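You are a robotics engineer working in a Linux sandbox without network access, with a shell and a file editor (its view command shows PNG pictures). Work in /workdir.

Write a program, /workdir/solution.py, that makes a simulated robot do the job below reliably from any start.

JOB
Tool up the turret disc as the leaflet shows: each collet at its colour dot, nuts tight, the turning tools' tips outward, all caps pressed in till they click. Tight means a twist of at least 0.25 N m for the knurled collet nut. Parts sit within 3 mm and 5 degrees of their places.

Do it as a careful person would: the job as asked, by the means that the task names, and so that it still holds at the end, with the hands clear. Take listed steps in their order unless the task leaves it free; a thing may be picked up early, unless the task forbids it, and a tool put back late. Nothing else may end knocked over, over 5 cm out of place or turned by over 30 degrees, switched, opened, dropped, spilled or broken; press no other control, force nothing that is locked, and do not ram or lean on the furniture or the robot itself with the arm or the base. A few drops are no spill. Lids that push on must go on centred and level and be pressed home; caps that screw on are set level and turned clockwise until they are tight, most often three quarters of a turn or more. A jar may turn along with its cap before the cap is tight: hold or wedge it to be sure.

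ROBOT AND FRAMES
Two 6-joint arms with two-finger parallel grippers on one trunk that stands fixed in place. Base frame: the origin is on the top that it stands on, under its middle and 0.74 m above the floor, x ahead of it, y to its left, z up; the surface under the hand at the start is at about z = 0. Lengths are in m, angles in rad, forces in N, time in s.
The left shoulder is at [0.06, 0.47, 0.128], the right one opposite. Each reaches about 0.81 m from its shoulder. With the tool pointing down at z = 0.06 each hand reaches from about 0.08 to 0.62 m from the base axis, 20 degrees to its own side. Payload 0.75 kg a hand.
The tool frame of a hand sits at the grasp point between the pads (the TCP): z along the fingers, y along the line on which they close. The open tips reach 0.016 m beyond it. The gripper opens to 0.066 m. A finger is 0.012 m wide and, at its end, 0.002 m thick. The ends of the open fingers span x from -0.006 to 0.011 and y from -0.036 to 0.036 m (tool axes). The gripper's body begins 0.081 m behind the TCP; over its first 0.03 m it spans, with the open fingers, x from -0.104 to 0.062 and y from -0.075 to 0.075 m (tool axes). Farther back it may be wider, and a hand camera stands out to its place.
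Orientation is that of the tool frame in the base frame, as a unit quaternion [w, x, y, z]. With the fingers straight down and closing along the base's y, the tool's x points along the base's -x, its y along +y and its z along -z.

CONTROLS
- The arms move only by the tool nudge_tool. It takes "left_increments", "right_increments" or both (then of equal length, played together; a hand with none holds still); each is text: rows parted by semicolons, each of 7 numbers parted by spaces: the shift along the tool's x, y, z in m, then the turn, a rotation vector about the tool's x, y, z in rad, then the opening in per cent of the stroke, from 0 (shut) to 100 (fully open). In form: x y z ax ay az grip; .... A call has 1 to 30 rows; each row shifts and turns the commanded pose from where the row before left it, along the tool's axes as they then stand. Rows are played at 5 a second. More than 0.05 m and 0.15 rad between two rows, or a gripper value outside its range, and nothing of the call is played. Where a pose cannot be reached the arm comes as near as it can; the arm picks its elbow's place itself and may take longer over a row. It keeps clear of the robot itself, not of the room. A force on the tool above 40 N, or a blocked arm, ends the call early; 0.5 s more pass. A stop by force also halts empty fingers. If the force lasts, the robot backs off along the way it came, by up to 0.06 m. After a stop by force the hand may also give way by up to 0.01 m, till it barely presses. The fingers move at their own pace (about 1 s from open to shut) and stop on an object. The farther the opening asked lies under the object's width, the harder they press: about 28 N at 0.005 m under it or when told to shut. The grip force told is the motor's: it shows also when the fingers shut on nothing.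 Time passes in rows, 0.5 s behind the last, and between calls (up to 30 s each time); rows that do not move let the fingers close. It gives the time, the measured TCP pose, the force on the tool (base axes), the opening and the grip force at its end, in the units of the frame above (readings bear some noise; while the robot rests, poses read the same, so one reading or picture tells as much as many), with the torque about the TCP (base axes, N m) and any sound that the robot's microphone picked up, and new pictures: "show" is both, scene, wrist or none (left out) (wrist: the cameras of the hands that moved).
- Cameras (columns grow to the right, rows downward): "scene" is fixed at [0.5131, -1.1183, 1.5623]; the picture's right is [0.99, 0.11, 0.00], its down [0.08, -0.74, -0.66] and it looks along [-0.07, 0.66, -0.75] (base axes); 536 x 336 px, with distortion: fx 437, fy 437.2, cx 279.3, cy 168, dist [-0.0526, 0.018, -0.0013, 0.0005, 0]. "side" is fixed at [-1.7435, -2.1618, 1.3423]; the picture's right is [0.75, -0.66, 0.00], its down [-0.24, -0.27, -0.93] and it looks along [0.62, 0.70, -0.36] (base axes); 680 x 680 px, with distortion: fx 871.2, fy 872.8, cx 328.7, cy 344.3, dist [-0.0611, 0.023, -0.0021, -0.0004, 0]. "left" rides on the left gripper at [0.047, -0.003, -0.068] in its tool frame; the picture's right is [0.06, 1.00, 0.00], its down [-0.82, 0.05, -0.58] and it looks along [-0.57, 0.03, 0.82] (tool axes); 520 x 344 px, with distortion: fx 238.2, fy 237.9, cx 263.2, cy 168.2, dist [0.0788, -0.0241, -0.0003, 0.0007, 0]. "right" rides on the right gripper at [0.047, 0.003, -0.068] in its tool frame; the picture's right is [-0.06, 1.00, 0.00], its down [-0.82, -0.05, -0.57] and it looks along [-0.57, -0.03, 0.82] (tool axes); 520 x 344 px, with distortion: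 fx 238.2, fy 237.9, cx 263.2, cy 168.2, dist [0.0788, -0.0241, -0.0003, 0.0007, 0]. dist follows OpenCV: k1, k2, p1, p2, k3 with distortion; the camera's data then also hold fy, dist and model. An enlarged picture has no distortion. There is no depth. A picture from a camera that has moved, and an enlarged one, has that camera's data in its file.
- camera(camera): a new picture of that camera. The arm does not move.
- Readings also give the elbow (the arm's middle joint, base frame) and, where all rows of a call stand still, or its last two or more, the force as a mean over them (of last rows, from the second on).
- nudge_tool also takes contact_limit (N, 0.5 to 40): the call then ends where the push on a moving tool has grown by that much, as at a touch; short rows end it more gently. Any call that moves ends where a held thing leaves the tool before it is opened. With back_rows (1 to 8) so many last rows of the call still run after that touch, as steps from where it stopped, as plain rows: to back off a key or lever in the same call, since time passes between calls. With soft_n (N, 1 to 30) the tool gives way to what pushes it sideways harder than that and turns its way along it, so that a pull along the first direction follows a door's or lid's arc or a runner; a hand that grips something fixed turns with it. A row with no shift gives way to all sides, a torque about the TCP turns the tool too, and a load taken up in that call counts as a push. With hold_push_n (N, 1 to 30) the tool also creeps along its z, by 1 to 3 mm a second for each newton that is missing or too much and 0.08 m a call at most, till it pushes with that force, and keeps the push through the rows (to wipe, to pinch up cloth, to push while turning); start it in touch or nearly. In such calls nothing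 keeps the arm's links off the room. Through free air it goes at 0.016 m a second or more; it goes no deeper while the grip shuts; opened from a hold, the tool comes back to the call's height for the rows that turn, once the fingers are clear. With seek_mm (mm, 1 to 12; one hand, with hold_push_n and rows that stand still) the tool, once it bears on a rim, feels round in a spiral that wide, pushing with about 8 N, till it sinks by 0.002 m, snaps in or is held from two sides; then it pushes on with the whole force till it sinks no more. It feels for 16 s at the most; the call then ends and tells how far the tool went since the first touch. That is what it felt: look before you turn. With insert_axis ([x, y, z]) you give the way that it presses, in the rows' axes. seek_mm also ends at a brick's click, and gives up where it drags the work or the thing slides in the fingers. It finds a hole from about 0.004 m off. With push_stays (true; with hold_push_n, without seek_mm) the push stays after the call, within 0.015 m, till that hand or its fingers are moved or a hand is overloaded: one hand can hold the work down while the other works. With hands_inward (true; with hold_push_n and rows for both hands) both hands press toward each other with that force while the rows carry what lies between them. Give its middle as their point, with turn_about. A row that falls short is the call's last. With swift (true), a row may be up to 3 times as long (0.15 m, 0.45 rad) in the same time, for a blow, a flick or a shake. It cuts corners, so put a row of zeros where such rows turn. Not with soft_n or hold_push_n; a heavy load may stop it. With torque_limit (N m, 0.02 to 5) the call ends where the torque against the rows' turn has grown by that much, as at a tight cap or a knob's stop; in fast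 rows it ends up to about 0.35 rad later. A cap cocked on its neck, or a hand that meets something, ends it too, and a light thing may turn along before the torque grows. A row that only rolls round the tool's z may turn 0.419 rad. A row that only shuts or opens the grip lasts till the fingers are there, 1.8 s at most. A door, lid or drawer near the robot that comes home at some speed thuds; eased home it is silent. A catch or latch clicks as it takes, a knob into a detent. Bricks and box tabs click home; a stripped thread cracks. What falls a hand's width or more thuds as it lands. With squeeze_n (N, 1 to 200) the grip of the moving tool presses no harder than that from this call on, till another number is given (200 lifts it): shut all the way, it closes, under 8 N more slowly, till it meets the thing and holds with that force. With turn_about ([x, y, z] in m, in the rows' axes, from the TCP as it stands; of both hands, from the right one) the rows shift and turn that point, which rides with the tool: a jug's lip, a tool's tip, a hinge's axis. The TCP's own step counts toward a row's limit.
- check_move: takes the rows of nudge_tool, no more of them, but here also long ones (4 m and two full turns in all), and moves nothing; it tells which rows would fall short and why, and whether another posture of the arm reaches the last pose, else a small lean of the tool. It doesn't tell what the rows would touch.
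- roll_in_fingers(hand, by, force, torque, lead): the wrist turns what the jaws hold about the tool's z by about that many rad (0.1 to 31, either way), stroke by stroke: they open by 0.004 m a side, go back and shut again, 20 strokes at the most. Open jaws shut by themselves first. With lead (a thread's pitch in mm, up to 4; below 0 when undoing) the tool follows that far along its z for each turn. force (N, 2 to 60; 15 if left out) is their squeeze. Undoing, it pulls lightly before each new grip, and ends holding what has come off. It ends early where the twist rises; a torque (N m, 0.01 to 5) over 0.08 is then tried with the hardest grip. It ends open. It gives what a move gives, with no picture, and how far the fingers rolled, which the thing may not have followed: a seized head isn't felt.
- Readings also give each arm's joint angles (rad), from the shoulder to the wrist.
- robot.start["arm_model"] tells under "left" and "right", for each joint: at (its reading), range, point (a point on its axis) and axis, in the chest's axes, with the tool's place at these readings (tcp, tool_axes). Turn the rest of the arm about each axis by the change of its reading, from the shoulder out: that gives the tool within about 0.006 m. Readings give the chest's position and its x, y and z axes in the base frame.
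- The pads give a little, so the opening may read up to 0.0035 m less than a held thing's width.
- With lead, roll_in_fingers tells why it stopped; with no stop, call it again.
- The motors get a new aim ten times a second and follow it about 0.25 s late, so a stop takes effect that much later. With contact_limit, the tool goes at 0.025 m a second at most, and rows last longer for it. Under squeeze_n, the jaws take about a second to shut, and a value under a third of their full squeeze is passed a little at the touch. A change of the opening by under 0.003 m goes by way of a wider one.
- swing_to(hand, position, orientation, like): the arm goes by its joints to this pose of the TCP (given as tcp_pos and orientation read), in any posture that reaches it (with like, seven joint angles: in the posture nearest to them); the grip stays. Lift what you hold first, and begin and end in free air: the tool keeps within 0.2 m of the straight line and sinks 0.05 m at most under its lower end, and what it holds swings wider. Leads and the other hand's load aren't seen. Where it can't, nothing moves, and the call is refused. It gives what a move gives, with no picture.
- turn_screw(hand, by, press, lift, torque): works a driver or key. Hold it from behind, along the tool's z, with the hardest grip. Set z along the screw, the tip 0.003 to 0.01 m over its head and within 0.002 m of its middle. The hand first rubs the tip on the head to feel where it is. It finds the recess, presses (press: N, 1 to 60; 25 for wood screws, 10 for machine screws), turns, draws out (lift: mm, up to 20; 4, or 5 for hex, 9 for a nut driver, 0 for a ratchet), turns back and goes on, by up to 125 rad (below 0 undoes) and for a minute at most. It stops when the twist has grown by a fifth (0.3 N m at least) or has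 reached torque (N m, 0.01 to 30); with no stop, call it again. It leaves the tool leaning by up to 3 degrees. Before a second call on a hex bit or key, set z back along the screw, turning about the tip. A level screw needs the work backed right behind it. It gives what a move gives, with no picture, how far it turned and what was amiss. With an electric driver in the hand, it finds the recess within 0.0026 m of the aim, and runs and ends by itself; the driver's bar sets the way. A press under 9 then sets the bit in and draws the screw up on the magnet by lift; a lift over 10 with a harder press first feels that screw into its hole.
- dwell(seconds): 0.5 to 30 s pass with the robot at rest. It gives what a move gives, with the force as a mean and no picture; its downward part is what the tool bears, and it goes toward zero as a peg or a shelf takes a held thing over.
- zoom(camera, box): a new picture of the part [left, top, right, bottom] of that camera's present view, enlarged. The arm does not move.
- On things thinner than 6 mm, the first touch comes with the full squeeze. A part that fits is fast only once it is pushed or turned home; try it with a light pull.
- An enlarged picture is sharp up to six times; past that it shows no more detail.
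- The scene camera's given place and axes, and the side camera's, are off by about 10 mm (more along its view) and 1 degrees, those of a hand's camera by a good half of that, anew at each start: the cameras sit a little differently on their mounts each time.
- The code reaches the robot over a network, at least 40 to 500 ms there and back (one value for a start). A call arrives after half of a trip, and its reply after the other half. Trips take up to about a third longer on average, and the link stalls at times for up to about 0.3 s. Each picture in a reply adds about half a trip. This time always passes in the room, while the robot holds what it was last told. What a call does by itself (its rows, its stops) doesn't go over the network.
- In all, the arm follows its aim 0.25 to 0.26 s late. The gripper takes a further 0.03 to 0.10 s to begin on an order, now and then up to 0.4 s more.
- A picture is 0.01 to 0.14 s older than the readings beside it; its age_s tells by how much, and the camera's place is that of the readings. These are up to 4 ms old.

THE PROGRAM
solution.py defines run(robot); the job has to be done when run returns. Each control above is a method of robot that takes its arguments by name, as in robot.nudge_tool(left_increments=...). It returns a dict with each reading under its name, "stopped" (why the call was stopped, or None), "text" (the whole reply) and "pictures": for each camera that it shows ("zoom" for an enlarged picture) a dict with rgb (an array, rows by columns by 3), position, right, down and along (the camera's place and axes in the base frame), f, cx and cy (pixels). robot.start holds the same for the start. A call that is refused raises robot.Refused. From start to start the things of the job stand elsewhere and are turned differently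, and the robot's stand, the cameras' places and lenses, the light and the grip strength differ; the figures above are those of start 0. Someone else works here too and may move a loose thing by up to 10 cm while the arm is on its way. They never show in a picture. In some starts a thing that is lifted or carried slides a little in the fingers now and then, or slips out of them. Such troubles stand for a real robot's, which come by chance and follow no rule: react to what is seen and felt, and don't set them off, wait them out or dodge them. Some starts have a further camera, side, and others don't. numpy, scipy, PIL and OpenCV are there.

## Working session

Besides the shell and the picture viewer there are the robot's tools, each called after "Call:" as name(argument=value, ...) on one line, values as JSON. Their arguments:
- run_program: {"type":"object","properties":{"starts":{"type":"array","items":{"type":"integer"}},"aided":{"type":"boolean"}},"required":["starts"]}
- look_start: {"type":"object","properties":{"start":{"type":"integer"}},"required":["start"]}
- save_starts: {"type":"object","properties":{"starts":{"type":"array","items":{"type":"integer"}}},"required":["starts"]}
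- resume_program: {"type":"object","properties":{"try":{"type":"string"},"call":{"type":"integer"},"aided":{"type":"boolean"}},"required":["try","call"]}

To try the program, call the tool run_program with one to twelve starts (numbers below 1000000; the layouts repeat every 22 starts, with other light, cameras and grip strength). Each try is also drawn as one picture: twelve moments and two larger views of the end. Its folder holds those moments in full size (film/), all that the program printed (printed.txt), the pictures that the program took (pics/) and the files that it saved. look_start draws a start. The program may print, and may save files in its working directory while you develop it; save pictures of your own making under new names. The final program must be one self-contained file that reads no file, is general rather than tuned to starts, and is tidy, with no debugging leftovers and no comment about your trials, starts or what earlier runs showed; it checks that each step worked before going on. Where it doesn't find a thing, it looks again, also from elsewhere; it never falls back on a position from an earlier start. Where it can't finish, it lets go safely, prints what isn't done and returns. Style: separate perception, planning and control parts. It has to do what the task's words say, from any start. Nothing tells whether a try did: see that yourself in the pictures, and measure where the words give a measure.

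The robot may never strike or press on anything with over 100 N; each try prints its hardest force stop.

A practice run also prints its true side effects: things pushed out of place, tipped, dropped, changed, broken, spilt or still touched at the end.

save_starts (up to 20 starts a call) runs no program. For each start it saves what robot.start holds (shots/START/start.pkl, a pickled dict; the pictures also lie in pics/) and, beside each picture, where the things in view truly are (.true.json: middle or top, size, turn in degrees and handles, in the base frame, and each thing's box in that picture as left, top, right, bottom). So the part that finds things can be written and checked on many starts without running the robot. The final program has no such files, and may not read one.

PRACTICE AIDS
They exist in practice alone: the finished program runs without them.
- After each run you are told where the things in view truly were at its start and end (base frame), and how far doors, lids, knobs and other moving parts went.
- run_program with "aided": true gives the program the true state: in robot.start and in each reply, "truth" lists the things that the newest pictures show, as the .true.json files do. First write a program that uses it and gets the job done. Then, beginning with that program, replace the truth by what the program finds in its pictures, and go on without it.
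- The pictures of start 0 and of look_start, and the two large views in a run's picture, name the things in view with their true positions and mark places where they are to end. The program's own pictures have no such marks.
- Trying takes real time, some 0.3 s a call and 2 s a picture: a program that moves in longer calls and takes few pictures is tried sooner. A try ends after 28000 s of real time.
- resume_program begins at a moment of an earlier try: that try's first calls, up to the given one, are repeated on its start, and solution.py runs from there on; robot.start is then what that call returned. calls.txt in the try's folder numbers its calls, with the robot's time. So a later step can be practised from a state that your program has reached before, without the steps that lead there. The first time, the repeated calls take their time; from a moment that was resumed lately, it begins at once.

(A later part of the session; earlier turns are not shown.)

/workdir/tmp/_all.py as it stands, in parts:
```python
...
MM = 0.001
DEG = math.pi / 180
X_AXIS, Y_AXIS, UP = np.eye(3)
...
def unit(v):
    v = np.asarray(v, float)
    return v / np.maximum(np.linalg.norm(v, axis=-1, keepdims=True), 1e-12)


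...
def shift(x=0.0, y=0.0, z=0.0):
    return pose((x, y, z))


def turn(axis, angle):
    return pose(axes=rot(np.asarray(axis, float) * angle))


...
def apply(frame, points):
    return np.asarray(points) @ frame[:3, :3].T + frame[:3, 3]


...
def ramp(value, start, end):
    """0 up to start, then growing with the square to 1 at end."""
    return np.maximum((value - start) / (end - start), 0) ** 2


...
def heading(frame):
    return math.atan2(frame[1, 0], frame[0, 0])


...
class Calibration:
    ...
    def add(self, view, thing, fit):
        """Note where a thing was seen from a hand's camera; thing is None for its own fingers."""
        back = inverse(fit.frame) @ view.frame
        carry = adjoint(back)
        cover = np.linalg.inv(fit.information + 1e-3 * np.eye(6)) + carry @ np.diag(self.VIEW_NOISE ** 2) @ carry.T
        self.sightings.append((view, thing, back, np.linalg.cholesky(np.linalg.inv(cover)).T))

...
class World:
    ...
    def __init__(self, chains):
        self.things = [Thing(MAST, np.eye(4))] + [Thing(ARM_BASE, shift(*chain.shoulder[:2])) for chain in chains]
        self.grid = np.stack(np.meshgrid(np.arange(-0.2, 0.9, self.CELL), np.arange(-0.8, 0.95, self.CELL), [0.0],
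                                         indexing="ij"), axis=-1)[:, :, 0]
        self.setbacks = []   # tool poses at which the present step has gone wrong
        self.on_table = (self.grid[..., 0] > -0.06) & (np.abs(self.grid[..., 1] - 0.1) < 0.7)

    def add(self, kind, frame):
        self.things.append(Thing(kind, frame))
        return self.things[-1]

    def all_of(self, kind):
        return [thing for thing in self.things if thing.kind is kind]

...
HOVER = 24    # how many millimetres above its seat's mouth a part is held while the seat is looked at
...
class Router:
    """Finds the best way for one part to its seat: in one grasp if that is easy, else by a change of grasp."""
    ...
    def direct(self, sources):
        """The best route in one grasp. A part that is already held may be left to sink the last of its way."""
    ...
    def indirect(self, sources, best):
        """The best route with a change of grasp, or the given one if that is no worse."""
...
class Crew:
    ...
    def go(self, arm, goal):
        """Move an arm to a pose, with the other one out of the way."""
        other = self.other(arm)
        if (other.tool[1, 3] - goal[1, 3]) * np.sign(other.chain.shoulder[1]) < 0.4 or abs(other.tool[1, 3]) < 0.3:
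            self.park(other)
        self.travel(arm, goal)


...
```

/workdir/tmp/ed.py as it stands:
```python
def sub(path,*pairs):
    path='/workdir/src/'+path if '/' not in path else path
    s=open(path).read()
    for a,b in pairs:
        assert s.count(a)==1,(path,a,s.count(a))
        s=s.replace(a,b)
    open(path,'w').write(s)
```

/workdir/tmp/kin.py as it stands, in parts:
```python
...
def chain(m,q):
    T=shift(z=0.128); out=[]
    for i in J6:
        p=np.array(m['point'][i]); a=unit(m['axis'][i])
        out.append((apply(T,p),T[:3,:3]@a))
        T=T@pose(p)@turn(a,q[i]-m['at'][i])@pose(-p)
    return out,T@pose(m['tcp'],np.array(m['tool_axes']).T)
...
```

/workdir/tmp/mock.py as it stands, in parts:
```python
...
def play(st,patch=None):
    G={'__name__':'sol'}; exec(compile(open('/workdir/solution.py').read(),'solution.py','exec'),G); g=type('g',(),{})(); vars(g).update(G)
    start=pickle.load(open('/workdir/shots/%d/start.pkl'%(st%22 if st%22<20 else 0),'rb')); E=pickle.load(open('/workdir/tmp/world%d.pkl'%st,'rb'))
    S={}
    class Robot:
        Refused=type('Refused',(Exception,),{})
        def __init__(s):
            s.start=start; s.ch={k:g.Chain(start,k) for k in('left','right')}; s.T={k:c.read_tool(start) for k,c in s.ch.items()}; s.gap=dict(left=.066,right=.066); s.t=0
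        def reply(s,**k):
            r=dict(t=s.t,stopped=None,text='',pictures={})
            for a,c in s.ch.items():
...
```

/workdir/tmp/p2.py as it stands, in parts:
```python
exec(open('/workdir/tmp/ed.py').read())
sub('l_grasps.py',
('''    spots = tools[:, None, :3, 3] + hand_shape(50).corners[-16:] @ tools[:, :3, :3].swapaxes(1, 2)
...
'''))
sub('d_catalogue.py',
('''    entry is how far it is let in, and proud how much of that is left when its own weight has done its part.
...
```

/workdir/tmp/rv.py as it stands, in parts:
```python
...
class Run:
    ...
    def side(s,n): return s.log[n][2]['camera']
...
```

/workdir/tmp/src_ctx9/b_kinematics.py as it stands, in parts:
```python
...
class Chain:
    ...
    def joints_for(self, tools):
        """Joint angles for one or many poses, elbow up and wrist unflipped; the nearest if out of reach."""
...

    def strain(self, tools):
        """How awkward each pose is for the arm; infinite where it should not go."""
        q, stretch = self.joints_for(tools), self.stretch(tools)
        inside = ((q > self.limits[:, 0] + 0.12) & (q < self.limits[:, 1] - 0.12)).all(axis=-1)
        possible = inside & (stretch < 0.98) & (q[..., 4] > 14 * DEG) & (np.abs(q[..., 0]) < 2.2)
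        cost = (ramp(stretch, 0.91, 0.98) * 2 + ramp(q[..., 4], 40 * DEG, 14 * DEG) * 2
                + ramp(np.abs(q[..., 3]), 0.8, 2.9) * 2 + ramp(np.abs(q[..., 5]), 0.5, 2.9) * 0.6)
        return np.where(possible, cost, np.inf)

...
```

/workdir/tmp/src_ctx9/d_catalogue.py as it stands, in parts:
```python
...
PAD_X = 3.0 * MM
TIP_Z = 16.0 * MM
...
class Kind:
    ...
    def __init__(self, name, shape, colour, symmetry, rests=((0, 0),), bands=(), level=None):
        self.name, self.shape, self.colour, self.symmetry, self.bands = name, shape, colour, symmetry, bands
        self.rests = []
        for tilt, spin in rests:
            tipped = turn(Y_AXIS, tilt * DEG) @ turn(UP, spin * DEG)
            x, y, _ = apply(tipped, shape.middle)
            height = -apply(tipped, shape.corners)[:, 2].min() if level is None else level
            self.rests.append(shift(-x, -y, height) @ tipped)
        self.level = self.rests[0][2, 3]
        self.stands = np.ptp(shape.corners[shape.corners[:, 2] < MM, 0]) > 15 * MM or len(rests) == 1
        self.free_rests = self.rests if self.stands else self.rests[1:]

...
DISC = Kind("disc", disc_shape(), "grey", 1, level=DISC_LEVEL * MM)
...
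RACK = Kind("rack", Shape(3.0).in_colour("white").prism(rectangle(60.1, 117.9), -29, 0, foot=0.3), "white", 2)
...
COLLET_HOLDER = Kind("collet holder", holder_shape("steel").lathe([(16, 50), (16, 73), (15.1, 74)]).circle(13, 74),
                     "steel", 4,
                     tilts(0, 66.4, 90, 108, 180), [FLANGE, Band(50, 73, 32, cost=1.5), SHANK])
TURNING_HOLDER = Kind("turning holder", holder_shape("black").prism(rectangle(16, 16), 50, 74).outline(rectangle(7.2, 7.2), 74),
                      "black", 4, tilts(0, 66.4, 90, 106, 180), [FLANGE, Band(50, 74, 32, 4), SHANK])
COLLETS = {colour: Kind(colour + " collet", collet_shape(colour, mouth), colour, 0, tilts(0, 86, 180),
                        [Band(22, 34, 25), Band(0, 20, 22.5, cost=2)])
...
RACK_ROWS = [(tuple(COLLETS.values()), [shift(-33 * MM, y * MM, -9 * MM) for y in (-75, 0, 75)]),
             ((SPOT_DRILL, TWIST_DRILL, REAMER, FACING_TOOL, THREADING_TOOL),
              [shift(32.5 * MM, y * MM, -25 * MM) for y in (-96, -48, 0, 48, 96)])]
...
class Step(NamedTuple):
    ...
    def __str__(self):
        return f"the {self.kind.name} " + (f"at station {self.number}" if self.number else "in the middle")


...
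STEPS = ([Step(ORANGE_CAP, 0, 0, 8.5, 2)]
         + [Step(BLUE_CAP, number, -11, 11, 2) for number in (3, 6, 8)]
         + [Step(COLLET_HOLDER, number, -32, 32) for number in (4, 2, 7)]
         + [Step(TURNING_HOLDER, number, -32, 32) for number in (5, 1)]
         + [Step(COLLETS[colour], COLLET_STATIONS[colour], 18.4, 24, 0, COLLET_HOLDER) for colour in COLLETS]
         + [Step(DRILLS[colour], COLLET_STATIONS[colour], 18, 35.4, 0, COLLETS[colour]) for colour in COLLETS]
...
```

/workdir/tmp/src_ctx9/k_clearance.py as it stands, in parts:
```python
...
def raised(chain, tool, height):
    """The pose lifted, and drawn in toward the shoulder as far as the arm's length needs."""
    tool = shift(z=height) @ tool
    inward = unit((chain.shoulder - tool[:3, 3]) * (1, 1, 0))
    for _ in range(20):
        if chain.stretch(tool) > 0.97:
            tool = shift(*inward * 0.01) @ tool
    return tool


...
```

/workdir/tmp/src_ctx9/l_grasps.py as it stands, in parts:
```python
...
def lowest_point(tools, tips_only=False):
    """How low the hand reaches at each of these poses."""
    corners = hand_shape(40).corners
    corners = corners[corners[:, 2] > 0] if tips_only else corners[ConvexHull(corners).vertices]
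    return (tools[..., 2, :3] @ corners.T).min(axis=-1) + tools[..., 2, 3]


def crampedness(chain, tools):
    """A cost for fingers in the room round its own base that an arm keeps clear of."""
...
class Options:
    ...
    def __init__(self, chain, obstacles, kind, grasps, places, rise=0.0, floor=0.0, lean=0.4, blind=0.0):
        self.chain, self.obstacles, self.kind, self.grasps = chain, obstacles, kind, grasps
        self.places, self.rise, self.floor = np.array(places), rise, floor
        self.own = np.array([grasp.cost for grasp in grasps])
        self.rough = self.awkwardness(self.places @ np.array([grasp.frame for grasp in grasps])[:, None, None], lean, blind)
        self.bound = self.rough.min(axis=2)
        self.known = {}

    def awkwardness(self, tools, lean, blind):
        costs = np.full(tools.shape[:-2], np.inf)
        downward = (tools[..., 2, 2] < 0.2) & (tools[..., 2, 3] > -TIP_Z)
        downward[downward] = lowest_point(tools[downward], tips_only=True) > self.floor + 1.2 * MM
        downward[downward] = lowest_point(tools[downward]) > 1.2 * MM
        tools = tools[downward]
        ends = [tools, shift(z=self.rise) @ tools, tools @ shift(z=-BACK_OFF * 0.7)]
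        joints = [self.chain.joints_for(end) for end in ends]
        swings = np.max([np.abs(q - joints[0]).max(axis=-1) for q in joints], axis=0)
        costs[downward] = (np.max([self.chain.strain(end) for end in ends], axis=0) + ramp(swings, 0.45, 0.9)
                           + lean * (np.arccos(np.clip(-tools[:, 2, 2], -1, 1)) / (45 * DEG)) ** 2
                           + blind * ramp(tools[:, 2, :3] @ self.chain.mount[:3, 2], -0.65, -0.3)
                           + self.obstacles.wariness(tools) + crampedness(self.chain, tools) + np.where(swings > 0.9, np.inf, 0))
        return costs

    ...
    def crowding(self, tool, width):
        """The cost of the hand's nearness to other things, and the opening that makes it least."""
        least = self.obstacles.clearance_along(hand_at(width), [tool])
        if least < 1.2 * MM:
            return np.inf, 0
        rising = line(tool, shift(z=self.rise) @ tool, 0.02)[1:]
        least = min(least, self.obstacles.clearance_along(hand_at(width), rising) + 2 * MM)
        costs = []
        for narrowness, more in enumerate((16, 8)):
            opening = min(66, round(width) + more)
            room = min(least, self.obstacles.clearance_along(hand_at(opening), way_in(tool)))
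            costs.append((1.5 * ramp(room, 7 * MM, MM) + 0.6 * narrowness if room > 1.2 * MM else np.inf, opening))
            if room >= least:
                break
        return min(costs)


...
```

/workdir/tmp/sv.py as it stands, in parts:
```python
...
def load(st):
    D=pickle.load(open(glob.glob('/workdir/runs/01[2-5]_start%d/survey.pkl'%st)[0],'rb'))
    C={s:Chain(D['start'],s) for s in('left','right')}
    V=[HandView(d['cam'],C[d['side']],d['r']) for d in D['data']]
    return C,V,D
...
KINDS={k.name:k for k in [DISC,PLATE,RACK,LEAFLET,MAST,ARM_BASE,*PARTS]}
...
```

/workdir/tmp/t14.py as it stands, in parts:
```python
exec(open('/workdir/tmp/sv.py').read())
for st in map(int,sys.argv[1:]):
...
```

```bash
cd /workdir; cat > tmp/p1.py <<'E'
exec(open('/workdir/tmp/ed.py').read())
sub('b_kinematics.py',
('''    def strain(self, tools):
        """How awkward each pose is for the arm; infinite where it should not go."""
        q, stretch = self.joints_for(tools), self.stretch(tools)
        inside = ((q > self.limits[:, 0] + 0.12) & (q < self.limits[:, 1] - 0.12)).all(axis=-1)
        possible = inside & (stretch < 0.98) & (q[..., 4] > 14 * DEG) & (np.abs(q[..., 0]) < 2.2)
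        cost = (ramp(stretch, 0.91, 0.98) * 2 + ramp(q[..., 4], 40 * DEG, 14 * DEG) * 2
''','''    def strain(self, tools, heavy=False, leeway=0):
        """How awkward each pose is for the arm; infinite where it should not go, unless there is leeway.

        In a nearly straight arm the joints' friction reads as a large force, the more so under a heavy load.
        """
        q, stretch, margin = self.joints_for(tools), self.stretch(tools), 0.16 - 0.07 * leeway
        inside = ((q > self.limits[:, 0] + margin) & (q < self.limits[:, 1] - margin)).all(axis=-1)
        possible = (inside & (stretch < 0.977 + 0.01 * leeway) & (q[..., 4] > (15 - 3 * leeway) * DEG)
                    & (np.abs(q[..., 0]) < 2.2))
        cost = (ramp(stretch, 0.9, 0.945 if heavy else 0.975) * 3 + ramp(q[..., 4], 40 * DEG, 14 * DEG) * 2
'''))
sub('d_catalogue.py',
('> 15 * MM or len(rests) == 1','> 11 * MM or len(rests) == 1'),
('COLLETS = {colour','HOLDERS = (COLLET_HOLDER, TURNING_HOLDER)\nCOLLETS = {colour'))
sub('k_clearance.py',
('''    tool = shift(z=height) @ tool
    inward = unit((chain.shoulder - tool[:3, 3]) * (1, 1, 0))
    for _ in range(20):
        if chain.stretch(tool) > 0.97:
            tool = shift(*inward * 0.01) @ tool
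''','''    longest = np.clip(chain.stretch(tool), 0.935, 0.97)
    tool = shift(z=height) @ tool
    inward = unit((chain.shoulder - tool[:3, 3]) * (1, 1, 0))
    for _ in range(50):
        if chain.stretch(tool) > longest:
            tool = shift(*inward * 5 * MM) @ tool
'''))
sub('l_grasps.py',
('''        self.own = np.array([grasp.cost for grasp in grasps])
        self.rough''','''        self.leeway = int(grasps[0].held)   # a part that is in the hand may go nearer to the limits
        self.least_gap = (1.2 - 0.8 * self.leeway) * MM
        self.own = np.array([grasp.cost for grasp in grasps])
        self.rough'''),
('self.floor + 1.2 * MM','self.floor + self.least_gap'),
('lowest_point(tools[downward]) > 1.2 * MM','lowest_point(tools[downward]) > self.least_gap'),
('''        costs[downward] = (np.max([self.chain.strain(end) for end in ends], axis=0) + ramp(swings, 0.45, 0.9)
''','''        strains = [self.chain.strain(end, self.kind in HOLDERS, self.leeway) for end in ends]
        costs[downward] = (np.max(strains, axis=0) + ramp(swings, 0.45, 0.9) + np.where(swings > 0.9 + 0.2 * self.leeway, np.inf, 0)
'''),
(' + crampedness(self.chain, tools) + np.where(swings > 0.9, np.inf, 0))',' + crampedness(self.chain, tools))'),
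('if least < 1.2 * MM:','if least < self.least_gap:'),
('if room > 1.2 * MM else','if room > self.least_gap else'))
E
python tmp/p1.py; cat > tmp/t15.py <<'E'
exec(open('/workdir/tmp/sv.py').read())
def desc(h,rise=0.04):
    if h.chain is None: return '-'
    G=h.grasp.frame; return '%s p%d h%.0f w%d c%.1f s%.3f'%(h.chain.side[0],h.grasp.family[2],apply(G,(PAD_X,0,TIP_Z))[2]*1000,h.grasp.width,h.cost,h.chain.stretch(shift(z=rise)@h.tool))
first=int(os.environ.get('FROM',0))
for st in map(int,sys.argv[1:]):
    C,V,D=load(st); E=pickle.load(open('tmp/world%d.pkl'%st,'rb')); W=World(C.values()); del V
    for n,f in E['things'][3:]: W.add(KINDS[n],f)
    W.on_table=E.get('on_table',W.on_table)
    disc=W.all_of(DISC)[0].frame; rack=W.all_of(RACK)[0].frame
    if rack[1,0]>0.7 or abs(rack[1,0])<0.7 and rack[0,0]<0: rack=rack@turn(UP,np.pi)
    for row,holes in RACK_ROWS:
        for k,h in zip(row,holes[::-1]): W.add(k,rack@h@turn(UP,np.pi))
    print(st,disc[:2,3],'rack',rack[:2,3],round(heading(rack)/DEG)); T0=time.time(); ways=Counter()
    for n,step in enumerate(STEPS):
        c=[t for t in W.all_of(step.kind) if not t.fitted]
        if not c: continue
        th=c[0]
        if n>=first:
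            t0=time.time()
            R=[Router(W,list(C.values()),step,t,disc@step.place) for t in c]
            rs=[r.direct(r.picks) for r in R]; k=int(np.argmin([r.cost for r in rs])); route=rs[k]; d=route.cost; t1=time.time()
            for i,r in enumerate(R):
                b=r.indirect(r.picks,route)
                if b is not route: route,k=b,i
            th=c[k]; ways[route.way]+=1; rise=(step.entry+step.over+HOVER)*MM if route.way=='seat' else 0.03
            top=max([h.chain.stretch(shift(z=z)@h.tool) for h,z in((route.start,.04),(route.end,rise)) if h.chain],default=1)
            if route.cost>float(os.environ.get('MIN',0)) or top>(0.945 if step.kind in HOLDERS else 0.965): print('  %-24s d%.1f %s %.1f'%(str(step)[4:].replace('at station ',''),d,route.way,route.cost),desc(route.start),'|',desc(route.end,rise),'|',desc(route.taker,0),'' if route.way!='table' else 'up%.1f'%route.end.frame[2,2],'%.0f+%.0fs'%(t1-t0,time.time()-t1))
        th.frame=disc@step.place; th.fitted=True
    print('  time %.0f'%(time.time()-T0),dict(ways),flush=True)
E
(MIN=8 timeout 3000 python tmp/t15.py $(seq 110 120) > tmp/o15a.txt 2>&1 &); (MIN=8 timeout 3000 python tmp/t15.py $(seq 121 131) > tmp/o15b.txt 2>&1 &); sleep 1; echo started
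```

```text
started
```

```bash
cd /workdir; ls src tmp/*.txt | head -80; wc -l src/*.py; cat tmp/o15a.txt tmp/o15b.txt | cut -c1-220 | head -120; ps aux | grep python | head
```

```text
tmp/o1.txt
tmp/o15a.txt
tmp/o15b.txt
tmp/o2.txt

src:
a_geometry.py
b_kinematics.py
c_view.py
d_catalogue.py
e_fitting.py
f_calibration.py
g_world.py
h_search.py
i_survey.py
j_tracking.py
k_clearance.py
l_grasps.py
m_lookout.py
n_routes.py
o_strokes.py
p_arm.py
q_scout.py
r_handling.py
s_fitter.py
t_job.py
   278 src/a_geometry.py
   117 src/b_kinematics.py
   194 src/c_view.py
   240 src/d_catalogue.py
    45 src/e_fitting.py
    55 src/f_calibration.py
    79 src/g_world.py
   192 src/h_search.py
    53 src/i_survey.py
    48 src/j_tracking.py
   102 src/k_clearance.py
   220 src/l_grasps.py
    71 src/m_lookout.py
   191 src/n_routes.py
    32 src/o_strokes.py
   234 src/p_arm.py
   138 src/q_scout.py
   110 src/r_handling.py
   179 src/s_fitter.py
   130 src/t_job.py
  2708 total
110 [0.376 0.1  ] rack [ 0.427 -0.194] 0
  time 16 {'seat': 16, 'table': 4}
111 [0.268 0.049] rack [ 0.364 -0.228] 18
  time 13 {'seat': 18, 'table': 1}
112 [0.365 0.155] rack [ 0.464 -0.175] 17
  time 12 {'seat': 14, 'table': 5}
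113 [0.374 0.055] rack [ 0.405 -0.204] 5
  time 13 {'seat': 19, 'table': 1}
114 [0.318 0.103] rack [ 0.381 -0.16 ] -8
  green collet 7           d12.9 table 9.2 r p30 h18 w25 c0.2 s0.720 | r p30 h18 w25 c1.1 s0.928 | - up1.0 0+3s
  time 17 {'seat': 14, 'table': 4}
115 [0.371 0.047] rack [ 0.433 -0.287] 21
  time 14 {'seat': 19, 'table': 1}
116 [0.372 0.002] rack [ 0.474 -0.313] -17
  collet holder 7          dinf air 8.5 l p160 h44 w46 c0.1 s0.883 | l p160 h44 w46 c0.5 s0.849 | r p40 h62 w32 c0.3 s0.769  0+4s
  time 15 {'seat': 17, 'air': 1, 'table': 1}
117 [0.369 0.15 ] rack [ 0.436 -0.176] -13
  green collet 7           dinf table 8.1 r p25 h20 w25 c0.1 s0.841 | r p25 h20 w25 c0.5 s0.910 | - up1.0 0+1s
  time 15 {'seat': 15, 'table': 4}
118 [0.375 0.15 ] rack [ 0.405 -0.158] 33
  blue cap 6               dinf seat inf - | - | -  0+1s
  green collet 7           dinf table 11.2 r p30 h16 w25 c0.4 s0.718 | r p30 h16 w25 c2.6 s0.960 | - up1.0 0+3s
  time 16 {'seat': 15, 'table': 3}
119 [0.365 0.149] rack [ 0.414 -0.165] 12
  green collet 7           dinf table 8.3 r p25 h20 w25 c0.1 s0.843 | r p25 h20 w25 c0.5 s0.910 | - up1.0 0+1s
  time 16 {'seat': 16, 'table': 4}
120 [0.365 0.151] rack [ 0.46  -0.087] -33
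  time 17 {'seat': 17, 'table': 3}
121 [0.319 0.096] rack [ 0.423 -0.228] -16
  time 20 {'seat': 16, 'table': 4}
122 [0.374 0.149] rack [ 0.459 -0.158] 6
  time 15 {'seat': 16, 'table': 4}
123 [0.319 0.054] rack [ 0.438 -0.193] 10
  time 15 {'seat': 17, 'table': 1}
124 [0.373 0.1  ] rack [ 0.446 -0.229] 12
  collet holder 7          dinf table 8.5 l p110 h42 w46 c2.9 s0.343 | l p110 h42 w46 c0.6 s0.788 | - up0.4 0+4s
  time 20 {'seat': 14, 'table': 6}
125 [0.371 0.053] rack [ 0.443 -0.279] -12
  time 14 {'seat': 18, 'table': 1}
126 [ 0.374 -0.008] rack [ 0.505 -0.263] -9
  time 14 {'seat': 19, 'table': 1}
127 [0.369 0.147] rack [ 0.477 -0.13 ] 24
  collet holder 7          d34.8 table 9.1 l p-90 h66 w32 c0.2 s0.902 | l p-90 h66 w32 c3.0 s0.540 | - up1.0 1+0s
  time 17 {'seat': 15, 'table': 5}
128 [0.369 0.102] rack [ 0.523 -0.169] 0
  time 14 {'seat': 15, 'table': 4}
129 [0.265 0.102] rack [ 0.355 -0.175] -8
  time 20 {'seat': 18, 'table': 2}
130 [0.274 0.101] rack [ 0.346 -0.174] 14
  time 17 {'seat': 17, 'table': 2}
131 [0.368 0.052] rack [ 0.434 -0.223] -32
  collet holder 7          dinf air 10.9 l p180 h45 w46 c0.0 s0.535 | l p180 h45 w46 c0.8 s0.762 | r p50 h66 w32 c0.1 s0.832  0+8s
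  time 18 {'seat': 17, 'air': 1, 'table': 1}
agent     9464  0.0  0.0   4320  2664 ?        S    10:34   0:00 grep python
```

```bash
cd /workdir; cat src/p_arm.py
```

```text
# =============================================================================
# Control: one arm
# =============================================================================

class Trouble(Exception):
    """A step did not go as it should; spot is where things may no longer be as they were seen."""

    def __init__(self, message, spot=None):
        super().__init__(message)
        self.spot = spot


class GiveUp(Exception):
    """The job cannot be finished."""


def rows_through(poses):
    """Steps along the tool's own axes that lead through the poses, none of them too long for a row."""
    steps = []
    for a, b in zip(poses, poses[1:]):
        whole = untwist(inverse(a) @ b)
        count = math.ceil(max(np.linalg.norm(whole[:3]) / 0.048, np.linalg.norm(whole[3:]) / 0.145, 1))
        steps += [untwist(inverse(blend(a, b, k / count)) @ blend(a, b, (k + 1) / count)) for k in range(count)]
    return steps


class Link:
    """The robot, and its latest reply."""

    def __init__(self, robot):
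        self.robot = robot
        self.reply = robot.start
        self.snaps = 0

    def call(self, control, **arguments):
        try:
            reply = getattr(self.robot, control)(**arguments)
        except self.robot.Refused as refusal:
            raise Trouble(f"{control} was refused: {refusal}") from refusal
        self.reply = {**self.reply, **reply}
        self.snaps += "snap" in str(reply.get("heard"))
        return reply


class Arm:
    # How far each joint trails its command before friction lets it move.
    PLAY = np.array([2.4, 12, 9, 2.2, 3.8, 2.4]) * 1e-3
    STROKE = 66.0

    def __init__(self, link, side):
        self.link, self.side = link, side
        self.chain = Chain(link.reply, side)
        self.command = self.joints   # the joint angles that the motors aim at, less the arm's sag
        self.opening = self.STROKE
        self.lens = HandView(link.reply["pictures"][side], self.chain, link.reply)
        self.held = None    # the thing in the fingers
        self.grasp = None   # how it was meant to be held
        self.grip = None    # its pose in the tool's frame

    @property
    def reading(self):
        return self.chain.read_tool(self.link.reply)

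    @property
    def joints(self):
        return self.chain.joints_for(self.reading)

    @property
    def tool(self):
        """Where the tool truly is."""
        return self.chain.true_tool(self.reading, self.joints)

    @property
    def idle_command(self):
        """The command, as far as the joints' play accounts for it."""
        return self.joints + np.clip(self.command - self.joints, -self.PLAY, self.PLAY)

    @property
    def push(self):
        """How much farther than that the command lies beyond the tool."""
        return (self.chain.links(self.command)[2] - self.chain.links(self.idle_command)[2])[:3, 3]

    @property
    def gap(self):
        return self.link.reply[self.side + "_finger_gap"] / MM

    @property
    def force(self):
        return np.array(self.link.reply[self.side + "_wrist_force"])

    @property
    def torque(self):
        return np.array(self.link.reply[self.side + "_wrist_torque"])

    def moving_bodies(self):
        hand = (hand_shape(round(self.gap)), np.eye(4))
        return [hand, (self.held.shape, self.grip)] if self.held else [hand]

    def send(self, steps, **options):
        """Play steps of the tool, each along its own axes; returns the last reply."""
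        opening = min(100.0, 100 * self.opening / self.STROKE)
        rows = [" ".join(f"{value:.6f}" for value in (*step, opening)) for step in steps]
        for first in range(0, len(rows), 30):
            last = first + 30 >= len(rows)
            arguments = {**options, "show": options.get("show", "none") if last else "none"}
            reply = self.link.call("nudge_tool", **{self.side + "_increments": ";".join(rows[first:first + 30])}, **arguments)
            if reply["stopped"]:
                self.command = self.joints
                break
        if self.held:
            self.held.frame = self.tool @ self.grip
            if self.gap < self.grasp.width - 6 or "left the tool" in (reply["stopped"] or ""):
                thing, self.held = self.held, None
                thing.frame = shift(z=-thing.frame[2, 3]) @ thing.frame
                raise Trouble(f"the {thing.kind.name} slipped from the {self.side} hand", thing.middle)
        return reply

    def rest(self, rows=1, **options):
        return self.send([np.zeros(6)] * rows, **options)

    def set_opening(self, opening, **options):
        self.opening = opening
        return self.rest(**options)

    def move(self, waypoints, straight=False, speed=0.2, near=False, **options):
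        """Go through true tool poses, by straight lines or by the joints, allowing for the joints' play.

        What the arm falls short by is put down to its sag, unless it is near things that it may touch.
        """
        chain = self.chain
        before, lead, steps = self.joints, self.idle_command - self.joints, []
        for waypoint in waypoints:
            goal = chain.joints_for(chain.reading_for(waypoint))
            way = np.sign(goal - before) * (np.abs(goal - before) > 0.12 * self.PLAY)
            needed = np.clip(0.4 * np.abs(goal - before), 0.3 * self.PLAY, self.PLAY)
            lead = np.where(way != 0, way * np.maximum(way * lead, needed), lead)
            steps += self.steps_between(self.command, before + lead, goal + lead, straight, speed)
            if waypoint is not waypoints[-1]:
                steps.append(np.zeros(6))
            before, self.command = goal, goal + lead
        reply = self.send(steps, **options)
        if not near:
            self.command = self.idle_command
        return reply

    def steps_between(self, command, a, b, straight, speed):
        """Rows that take the command, which is now near the joint angles a, from there to b."""
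        start, end = self.chain.links(a)[2], self.chain.links(b)[2]
        turning = max(0.55 * np.abs(b - a).max(), np.linalg.norm(rotvec(start[:3, :3].T @ end[:3, :3])))
        count = max(1, math.ceil(turning / 0.089), math.ceil(np.linalg.norm((end - start)[:3, 3]) / speed * 5))
        times = np.linspace(0, 1, count + 1)[1:]
        shares = times - 0.6 * np.sin(2 * math.pi * times) / (2 * math.pi)
        poses = [blend(start, end, share) if straight else self.chain.links(a + (b - a) * share)[2] for share in shares]
        return rows_through([self.chain.links(command)[2]] + poses)

    def steer(self, motion):
        """Move the command by a motion given in the base frame; returns whether nothing stopped the arm."""
        command = self.chain.links(self.command)[2]
        self.command = self.chain.joints_for(motion @ command)
        return not self.send(rows_through([command, motion @ command]))["stopped"]

    def nudge(self, offset):
        return self.steer(shift(*offset))

    def relax(self):
        """Take off whatever push the arm exerts."""
        if np.linalg.norm(self.push) > 1.5 * MM:
            self.nudge(-self.push)

    def glide(self, target, way, point=(0, 0, 0), step=0.012, give=5 * MM, guided=False):
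        """Go along a line till a point that rides with the tool is level with its place in the target pose.

        Each step also mends the point's error across the line, unless the tool is left to whatever guides it.
        Returns False, with the push taken off, where something holds the tool back by more than give.
        """
        error = apply(target, point) - apply(self.tool, point)
        for _ in range(math.ceil(error @ way / step) + 8):
            short = error @ way
            if short < 0.5 * MM:
                break
            free = self.nudge((error - way * short) * (not guided) + way * min(step, short + 0.5 * MM))
            error = apply(target, point) - apply(self.tool, point)
            if not free or self.push @ way > give:
                self.relax()
                break
        return error @ way < 2.5 * MM

    def view(self):
        reply = self.link.call("camera", camera=self.side)
        return HandView(reply["pictures"][self.side], self.chain, self.link.reply)

    def zoom(self, points, most=6.0):
        """An enlarged view that holds the points."""
        pixels = self.lens.project(apply(inverse(self.tool @ self.chain.true_mount()), points))
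        reply = self.link.call("zoom", camera=self.side, box=self.lens.box_round(pixels, most))
        return HandView(reply["pictures"]["zoom"], self.chain, self.link.reply)


class Crew:
    """Both arms, moving among the things of the world and keeping out of each other's way."""

    def __init__(self, robot):
        self.link = Link(robot)
        self.arms = [Arm(self.link, side) for side in ("left", "right")]
        self.world = World([arm.chain for arm in self.arms])
        self.lowest = VANTAGE_HEIGHT - 0.035   # travel stays this high till the table's things are known

    def other(self, arm):
        return self.arms[1 - self.arms.index(arm)]

    def arm_for(self, hold):
        return next(arm for arm in self.arms if arm.chain is hold.chain)

    def travel(self, arm, goal):
        """Move an arm to a pose, round the things and the other hand."""
        other = self.other(arm)
        bodies = self.world.bodies(arm.held) + [(hand_shape(round(other.gap)), other.tool)]
        path = plan_path(arm.chain, Obstacles(bodies), arm.moving_bodies(), arm.tool, goal, self.lowest)
        if path is None:
            raise Trouble(f"the {arm.side} arm has no clear way")
        reply = arm.move(path)
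        if reply["stopped"]:
            raise Trouble(f"the {arm.side} arm was stopped on its way: {reply['stopped']}", arm.tool[:3, 3])

    def park(self, arm):
        if np.linalg.norm(arm.tool[:3, 3] - vantage(arm.chain, 0.2)[:3, 3]) > 0.03:
            self.travel(arm, vantage(arm.chain, 0.2))

    def go(self, arm, goal):
        """Move an arm to a pose, with the other one out of the way."""
        other = self.other(arm)
        if (other.tool[1, 3] - goal[1, 3]) * np.sign(other.chain.shoulder[1]) < 0.4 or abs(other.tool[1, 3]) < 0.3:
            self.park(other)
        self.travel(arm, goal)
```

```bash
cd /workdir; cat src/q_scout.py src/r_handling.py
```

```text
# =============================================================================
# Control: looking about
# =============================================================================

class Scout:
    """Takes the hands' cameras round the table and keeps the world up to date."""

    def __init__(self, crew):
        self.crew, self.world = crew, crew.world
        self.eyes = []       # where the present search has looked from
        self.overview = []   # the wide views that the survey starts from

    def tour(self, arm, places, stops, *apart_from):
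        """Bring an arm to one good viewpoint after another; yields its lookout at each."""
        lookout = Lookout(arm.lens, places, self.world.bodies(*apart_from), self.eyes)
        for _ in range(stops):
            tool = lookout.next(arm.tool)
            if tool is None:
                return
            self.crew.go(arm, tool)
            if arm.opening < arm.STROKE:
                arm.set_opening(arm.STROKE)
            yield lookout

    def share(self, spots):
        """For each empty hand, the spots that lie nearer to it than to another."""
        arms = [arm for arm in self.crew.arms if not arm.held]
        nearest = np.argmin([np.linalg.norm(spots - arm.chain.shoulder, axis=1) for arm in arms], axis=0)
        return [(arm, nearest == i) for i, arm in enumerate(arms) if (nearest == i).any()]

    def sweep(self, stops, near=None, within=None):
        """Wide views that cover the table as far as the arms reach, or a part of it."""
        spots = self.world.grid[::8, ::8][self.world.on_table[::8, ::8]]
        spots = spots[np.linalg.norm(spots - near * (1, 1, 0), axis=1) < within] if near is not None else spots
        spots = spots + UP * (self.world.ground(spots) + 0.02)[:, None]
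        views = []
        for arm, mine in self.share(spots):
            mine &= np.linalg.norm(spots - arm.chain.shoulder, axis=1) < 0.7
            if mine.any():
                for lookout in self.tour(arm, spots[mine, None], stops):
                    views.append(arm.view())
                    if lookout.wanted.max() < 0.15:
                        break
        return views

    def close_ups(self, spots, radius=0.045, *apart_from):
        """Enlarged views of each spot, from two sides at least."""
        spots, views = np.array(spots), []
        for arm, mine in self.share(spots):
            places = np.array([ring_round(spot, radius) for spot in spots[mine]])
            counts = np.zeros(len(places))
            for lookout in self.tour(arm, places, 2 + len(places), *apart_from):
                due = (lookout.seen > 0.2 * lookout.seen.max()) & (counts < 2)
                while due.any():
                    views.append(arm.zoom(places[np.argmax(due * lookout.seen)], 3.5))
                    shown = views[-1].shows(views[-1].pixels(places.reshape(-1, 3))).reshape(len(places), -1).all(axis=1)
                    shown[np.argmax(due * lookout.seen)] = True
                    counts += shown & due
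                    due &= ~shown
                lookout.wanted = (counts < 2) / (1 + 0.5 * counts)
        return views

    def calibrate(self):
        """Sweep the table, and learn the arms' errors from the disc; returns the views."""
        survey = Survey(self.world, [arm.chain for arm in self.crew.arms])
        for arm in self.crew.arms:
            arm.move([shift(z=VANTAGE_HEIGHT - arm.tool[2, 3]) @ arm.tool], straight=True)
        views = self.sweep(12)
        for arm in self.crew.arms:
            survey.learn_camera([view for view in views if view.chain is arm.chain])
        survey.find_disc(views)
        for arm in self.crew.arms if survey.disc else ():
            arm.lens.relocate()
            views += [arm.view() for _ in self.tour(arm, [ring_round(survey.disc.frame[:3, 3] + UP * 0.02, 0.06)], 6)]
        if not survey.find_disc(views):
            self.eyes += [view.frame[:3, 3] for view in views]
            raise Trouble("the disc was not seen by both hands")
        survey.refine(views)
        return views

    def survey(self):
        """Find everything that the job needs, and what stands in its way."""
        if not self.overview:
            self.overview = self.calibrate()
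            self.world.find_table(self.overview)
        self.take_stock(self.overview)
        self.hunt(PARTS, 1)
        self.overview = []
        return True

    def missing(self, kinds):
        return list((Counter(kinds) - Counter(thing.kind for thing in self.world.things)).elements())

    def hunt(self, kinds, rounds):
        """Search the whole table, from new viewpoints each round, while one of these things is lacking."""
        for _ in range(rounds):
            if self.missing(kinds):
                self.take_stock(self.sweep(14))

    def look_again(self, spot):
        """Forget the loose things round a spot, and find them anew."""
        held = [arm.held for arm in self.crew.arms]
        stale = [thing for thing in self.world.things if thing.kind in (*PARTS, PLATE, RACK) and not thing.fitted
                 and thing not in held and np.linalg.norm((thing.middle - spot)[:2]) < 0.11 + thing.shape.radius]
        stale += [thing for thing in self.world.things if self.world.rack_round(thing.frame) in stale and thing not in held]
        views = self.sweep(6, spot, 0.22)
        self.world.things = [thing for thing in self.world.things if thing not in stale]
        self.take_stock(views, spot, 0.35)

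    def take_stock(self, views, near=None, within=None):
        """Find whatever the world lacks, starting from these wide views."""
        for kind in self.missing([LEAFLET, PLATE, RACK]):
            if not Search(self.world, views).find([kind])[0]:
                views += self.sweep(8)
                Search(self.world, views).find([kind])
        self.crew.lowest = TRAVEL_HEIGHT
        for rack in self.world.all_of(RACK):
            if self.missing(RACKED) and (near is None or np.linalg.norm(rack.middle - near) < within):
                close = self.close_ups(apply(rack.frame, [(0, y, 0.015) for y in (-0.07, 0, 0.07)]), 0.055)
                Search(self.world, close).find_racked(self.missing(RACKED), rack)
                views += close
        if self.missing(PARTS):
            views += self.find(self.missing(PARTS), views, near, within)
        self.eyes = self.eyes + [view.frame[:3, 3] for view in views] if self.missing(PARTS) else []

    def find(self, kinds, views, near=None, within=None):
        """Search wide views for things, and enter those that close-ups bear out; returns the close-ups."""
        sighted, doubtful = Search(self.world, views).find(kinds, near, within)
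        spots = [thing.middle for thing in sighted]
        for _, kind, frame in doubtful:
            spot = apply(frame, kind.shape.middle)
            if len(spots) < len(kinds) + 1 and all(np.linalg.norm(spot - other) > 0.03 for other in spots):
                spots.append(spot)
        close = self.close_ups(spots, 0.045, *sighted) if spots else []
        self.world.things = [thing for thing in self.world.things if thing not in sighted]
        if close:
            Search(self.world, close).find(kinds, near, within)
        return close
# =============================================================================
# Control: taking, passing on and letting go
# =============================================================================

class Handler:
    PRESENT = 0.33

    def __init__(self, crew):
        self.crew, self.world = crew, crew.world

    def pick(self, thing, hold):
        """Take a thing from where it rests and lift it clear, unless it turns out to need another grasp."""
        arm = self.crew.arm_for(hold)
        thing.frame, arm.opening = hold.frame, hold.opening
        self.crew.go(arm, hold.tool @ shift(z=-BACK_OFF))
        self.confirm(arm, thing)
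        if np.abs(apply(thing.frame, thing.shape.corners) - apply(hold.frame, thing.shape.corners)).max() > 7 * MM:
            return
        obstacles = Obstacles(self.world.bodies(thing))
        rise = next((z for z in (0.04, 0.06) if obstacles.clearance(thing.shape, shift(z=z) @ thing.frame) > 4 * MM), 0.08)
        self.grab(arm, thing, hold.grasp)
        self.take_up(arm, thing, hold.grasp)
        if not arm.glide(shift(z=rise) @ arm.tool, UP, step=0.014, give=0.02):
            raise Trouble(f"the {thing.kind.name} does not come up")

    def confirm(self, arm, thing):
        view = arm.zoom(apply(thing.frame, thing.shape.middle + 1.3 * (thing.shape.corners - thing.shape.middle)), 4)
        score, frame = sight_resting(self.world, view, thing)
        if score < self.PRESENT:
            raise Trouble(f"the {thing.kind.name} is not where it was seen", thing.middle)
        thing.frame = frame

    def grab(self, arm, thing, grasp):
        """Bring the open fingers round a thing and shut them."""
        self.reach(arm, thing, thing.frame @ grasp.frame)
        self.shut(arm, thing, grasp.width)

    @staticmethod
    def reach(arm, thing, tool):
        arm.move([tool @ shift(z=-0.026)], straight=True, speed=0.1)
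        if not arm.glide(tool @ shift(z=-MM), tool[:3, 2], PAD[:3, 3], step=6 * MM, give=7 * MM):
            raise Trouble(f"something keeps the {arm.side} hand from the {thing.kind.name}", thing.middle)

    @staticmethod
    def shut(arm, thing, width):
        arm.set_opening(0)
        if not -4 < arm.gap - width < 2:
            raise Trouble(f"the fingers shut to {arm.gap:.0f} mm on the {thing.kind.name}", thing.middle)

    @staticmethod
    def take_up(arm, thing, grasp):
        arm.held, arm.grasp = thing, grasp._replace(held=True)
        arm.grip = between_fingers(inverse(arm.tool) @ thing.frame, grasp)

    def check_grip(self, arm):
        """Look how the held part sits in the fingers."""
        thing = arm.held
        view = arm.zoom(apply(thing.frame, thing.shape.corners), 4)
        fit = sight_held(view, arm.tool, thing.shape, between_fingers(arm.grip, arm.grasp))
        arm.grip, thing.frame = inverse(arm.tool) @ fit.frame, fit.frame

    @staticmethod
    def let_go(arm, opening, back_off=True):
        """Open the fingers and draw the hand back."""
        arm.held = None
        arm.set_opening(opening)
        if back_off:
            tool = arm.tool
            arm.glide(tool @ shift(z=-0.03), -tool[:3, 2], step=0.016, give=0.02)
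            arm.move([tool @ shift(z=-BACK_OFF)], straight=True, speed=0.12)

    def draw_clear(self, arm):
        """Take a hand that is among the things, or at the other hand, out the way it came."""
        other = self.crew.other(arm)
        bodies = self.world.bodies(arm.held) + ([] if arm.held else [(hand_shape(round(other.gap)), other.tool)])
        cramped = Obstacles(bodies).clearance_along(arm.moving_bodies(), [arm.tool]) < 0.015
        if arm.held and cramped:
            arm.glide(shift(z=0.04) @ arm.tool, UP, give=0.03)
        elif not arm.held and (cramped or arm.opening == 0):
            self.let_go(arm, arm.opening or min(arm.STROKE, arm.gap + 12), cramped)

    def set_down(self, hold):
        """Put the held part on the table."""
        arm = self.crew.arm_for(hold)
        self.crew.go(arm, raised(arm.chain, shift(z=0.02) @ hold.frame @ inverse(arm.grip), RUN_UP))
        self.check_grip(arm)
        tool, thing = hold.frame @ inverse(arm.grip), arm.held
        arm.move([shift(z=0.02) @ tool], straight=True, speed=0.07)
        arm.glide(shift(z=4 * MM) @ tool, -UP, step=6 * MM)
        arm.glide(shift(z=-4 * MM) @ tool, -UP, step=4 * MM, give=4 * MM, guided=True)
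        arm.relax()
        if arm.tool[2, 3] > tool[2, 3] + 5 * MM:
            raise Trouble(f"something lies where the {thing.kind.name} was to be put down", thing.middle)
        thing.frame = shift(*(thing.frame - hold.frame)[:2, 3]) @ hold.frame
        self.let_go(arm, hold.opening)

    def hand_over(self, giving, taking):
        """Pass the held part to the other hand."""
        giver, taker = self.crew.arm_for(giving), self.crew.arm_for(taking)
        thing = giver.held
        self.crew.go(giver, giving.tool)
        self.check_grip(giver)
        taker.opening = taking.opening
        self.crew.travel(taker, thing.frame @ taking.grasp.frame @ shift(z=-BACK_OFF))
        view = taker.zoom(apply(thing.frame, thing.shape.corners), 4)
        thing.frame = sight_offered(view, thing, giver.moving_bodies()[0][0], giver.tool).frame
        self.grab(taker, thing, taking.grasp)
        self.take_up(taker, thing, taking.grasp)
        self.let_go(giver, giving.opening)
        self.crew.park(giver)
```

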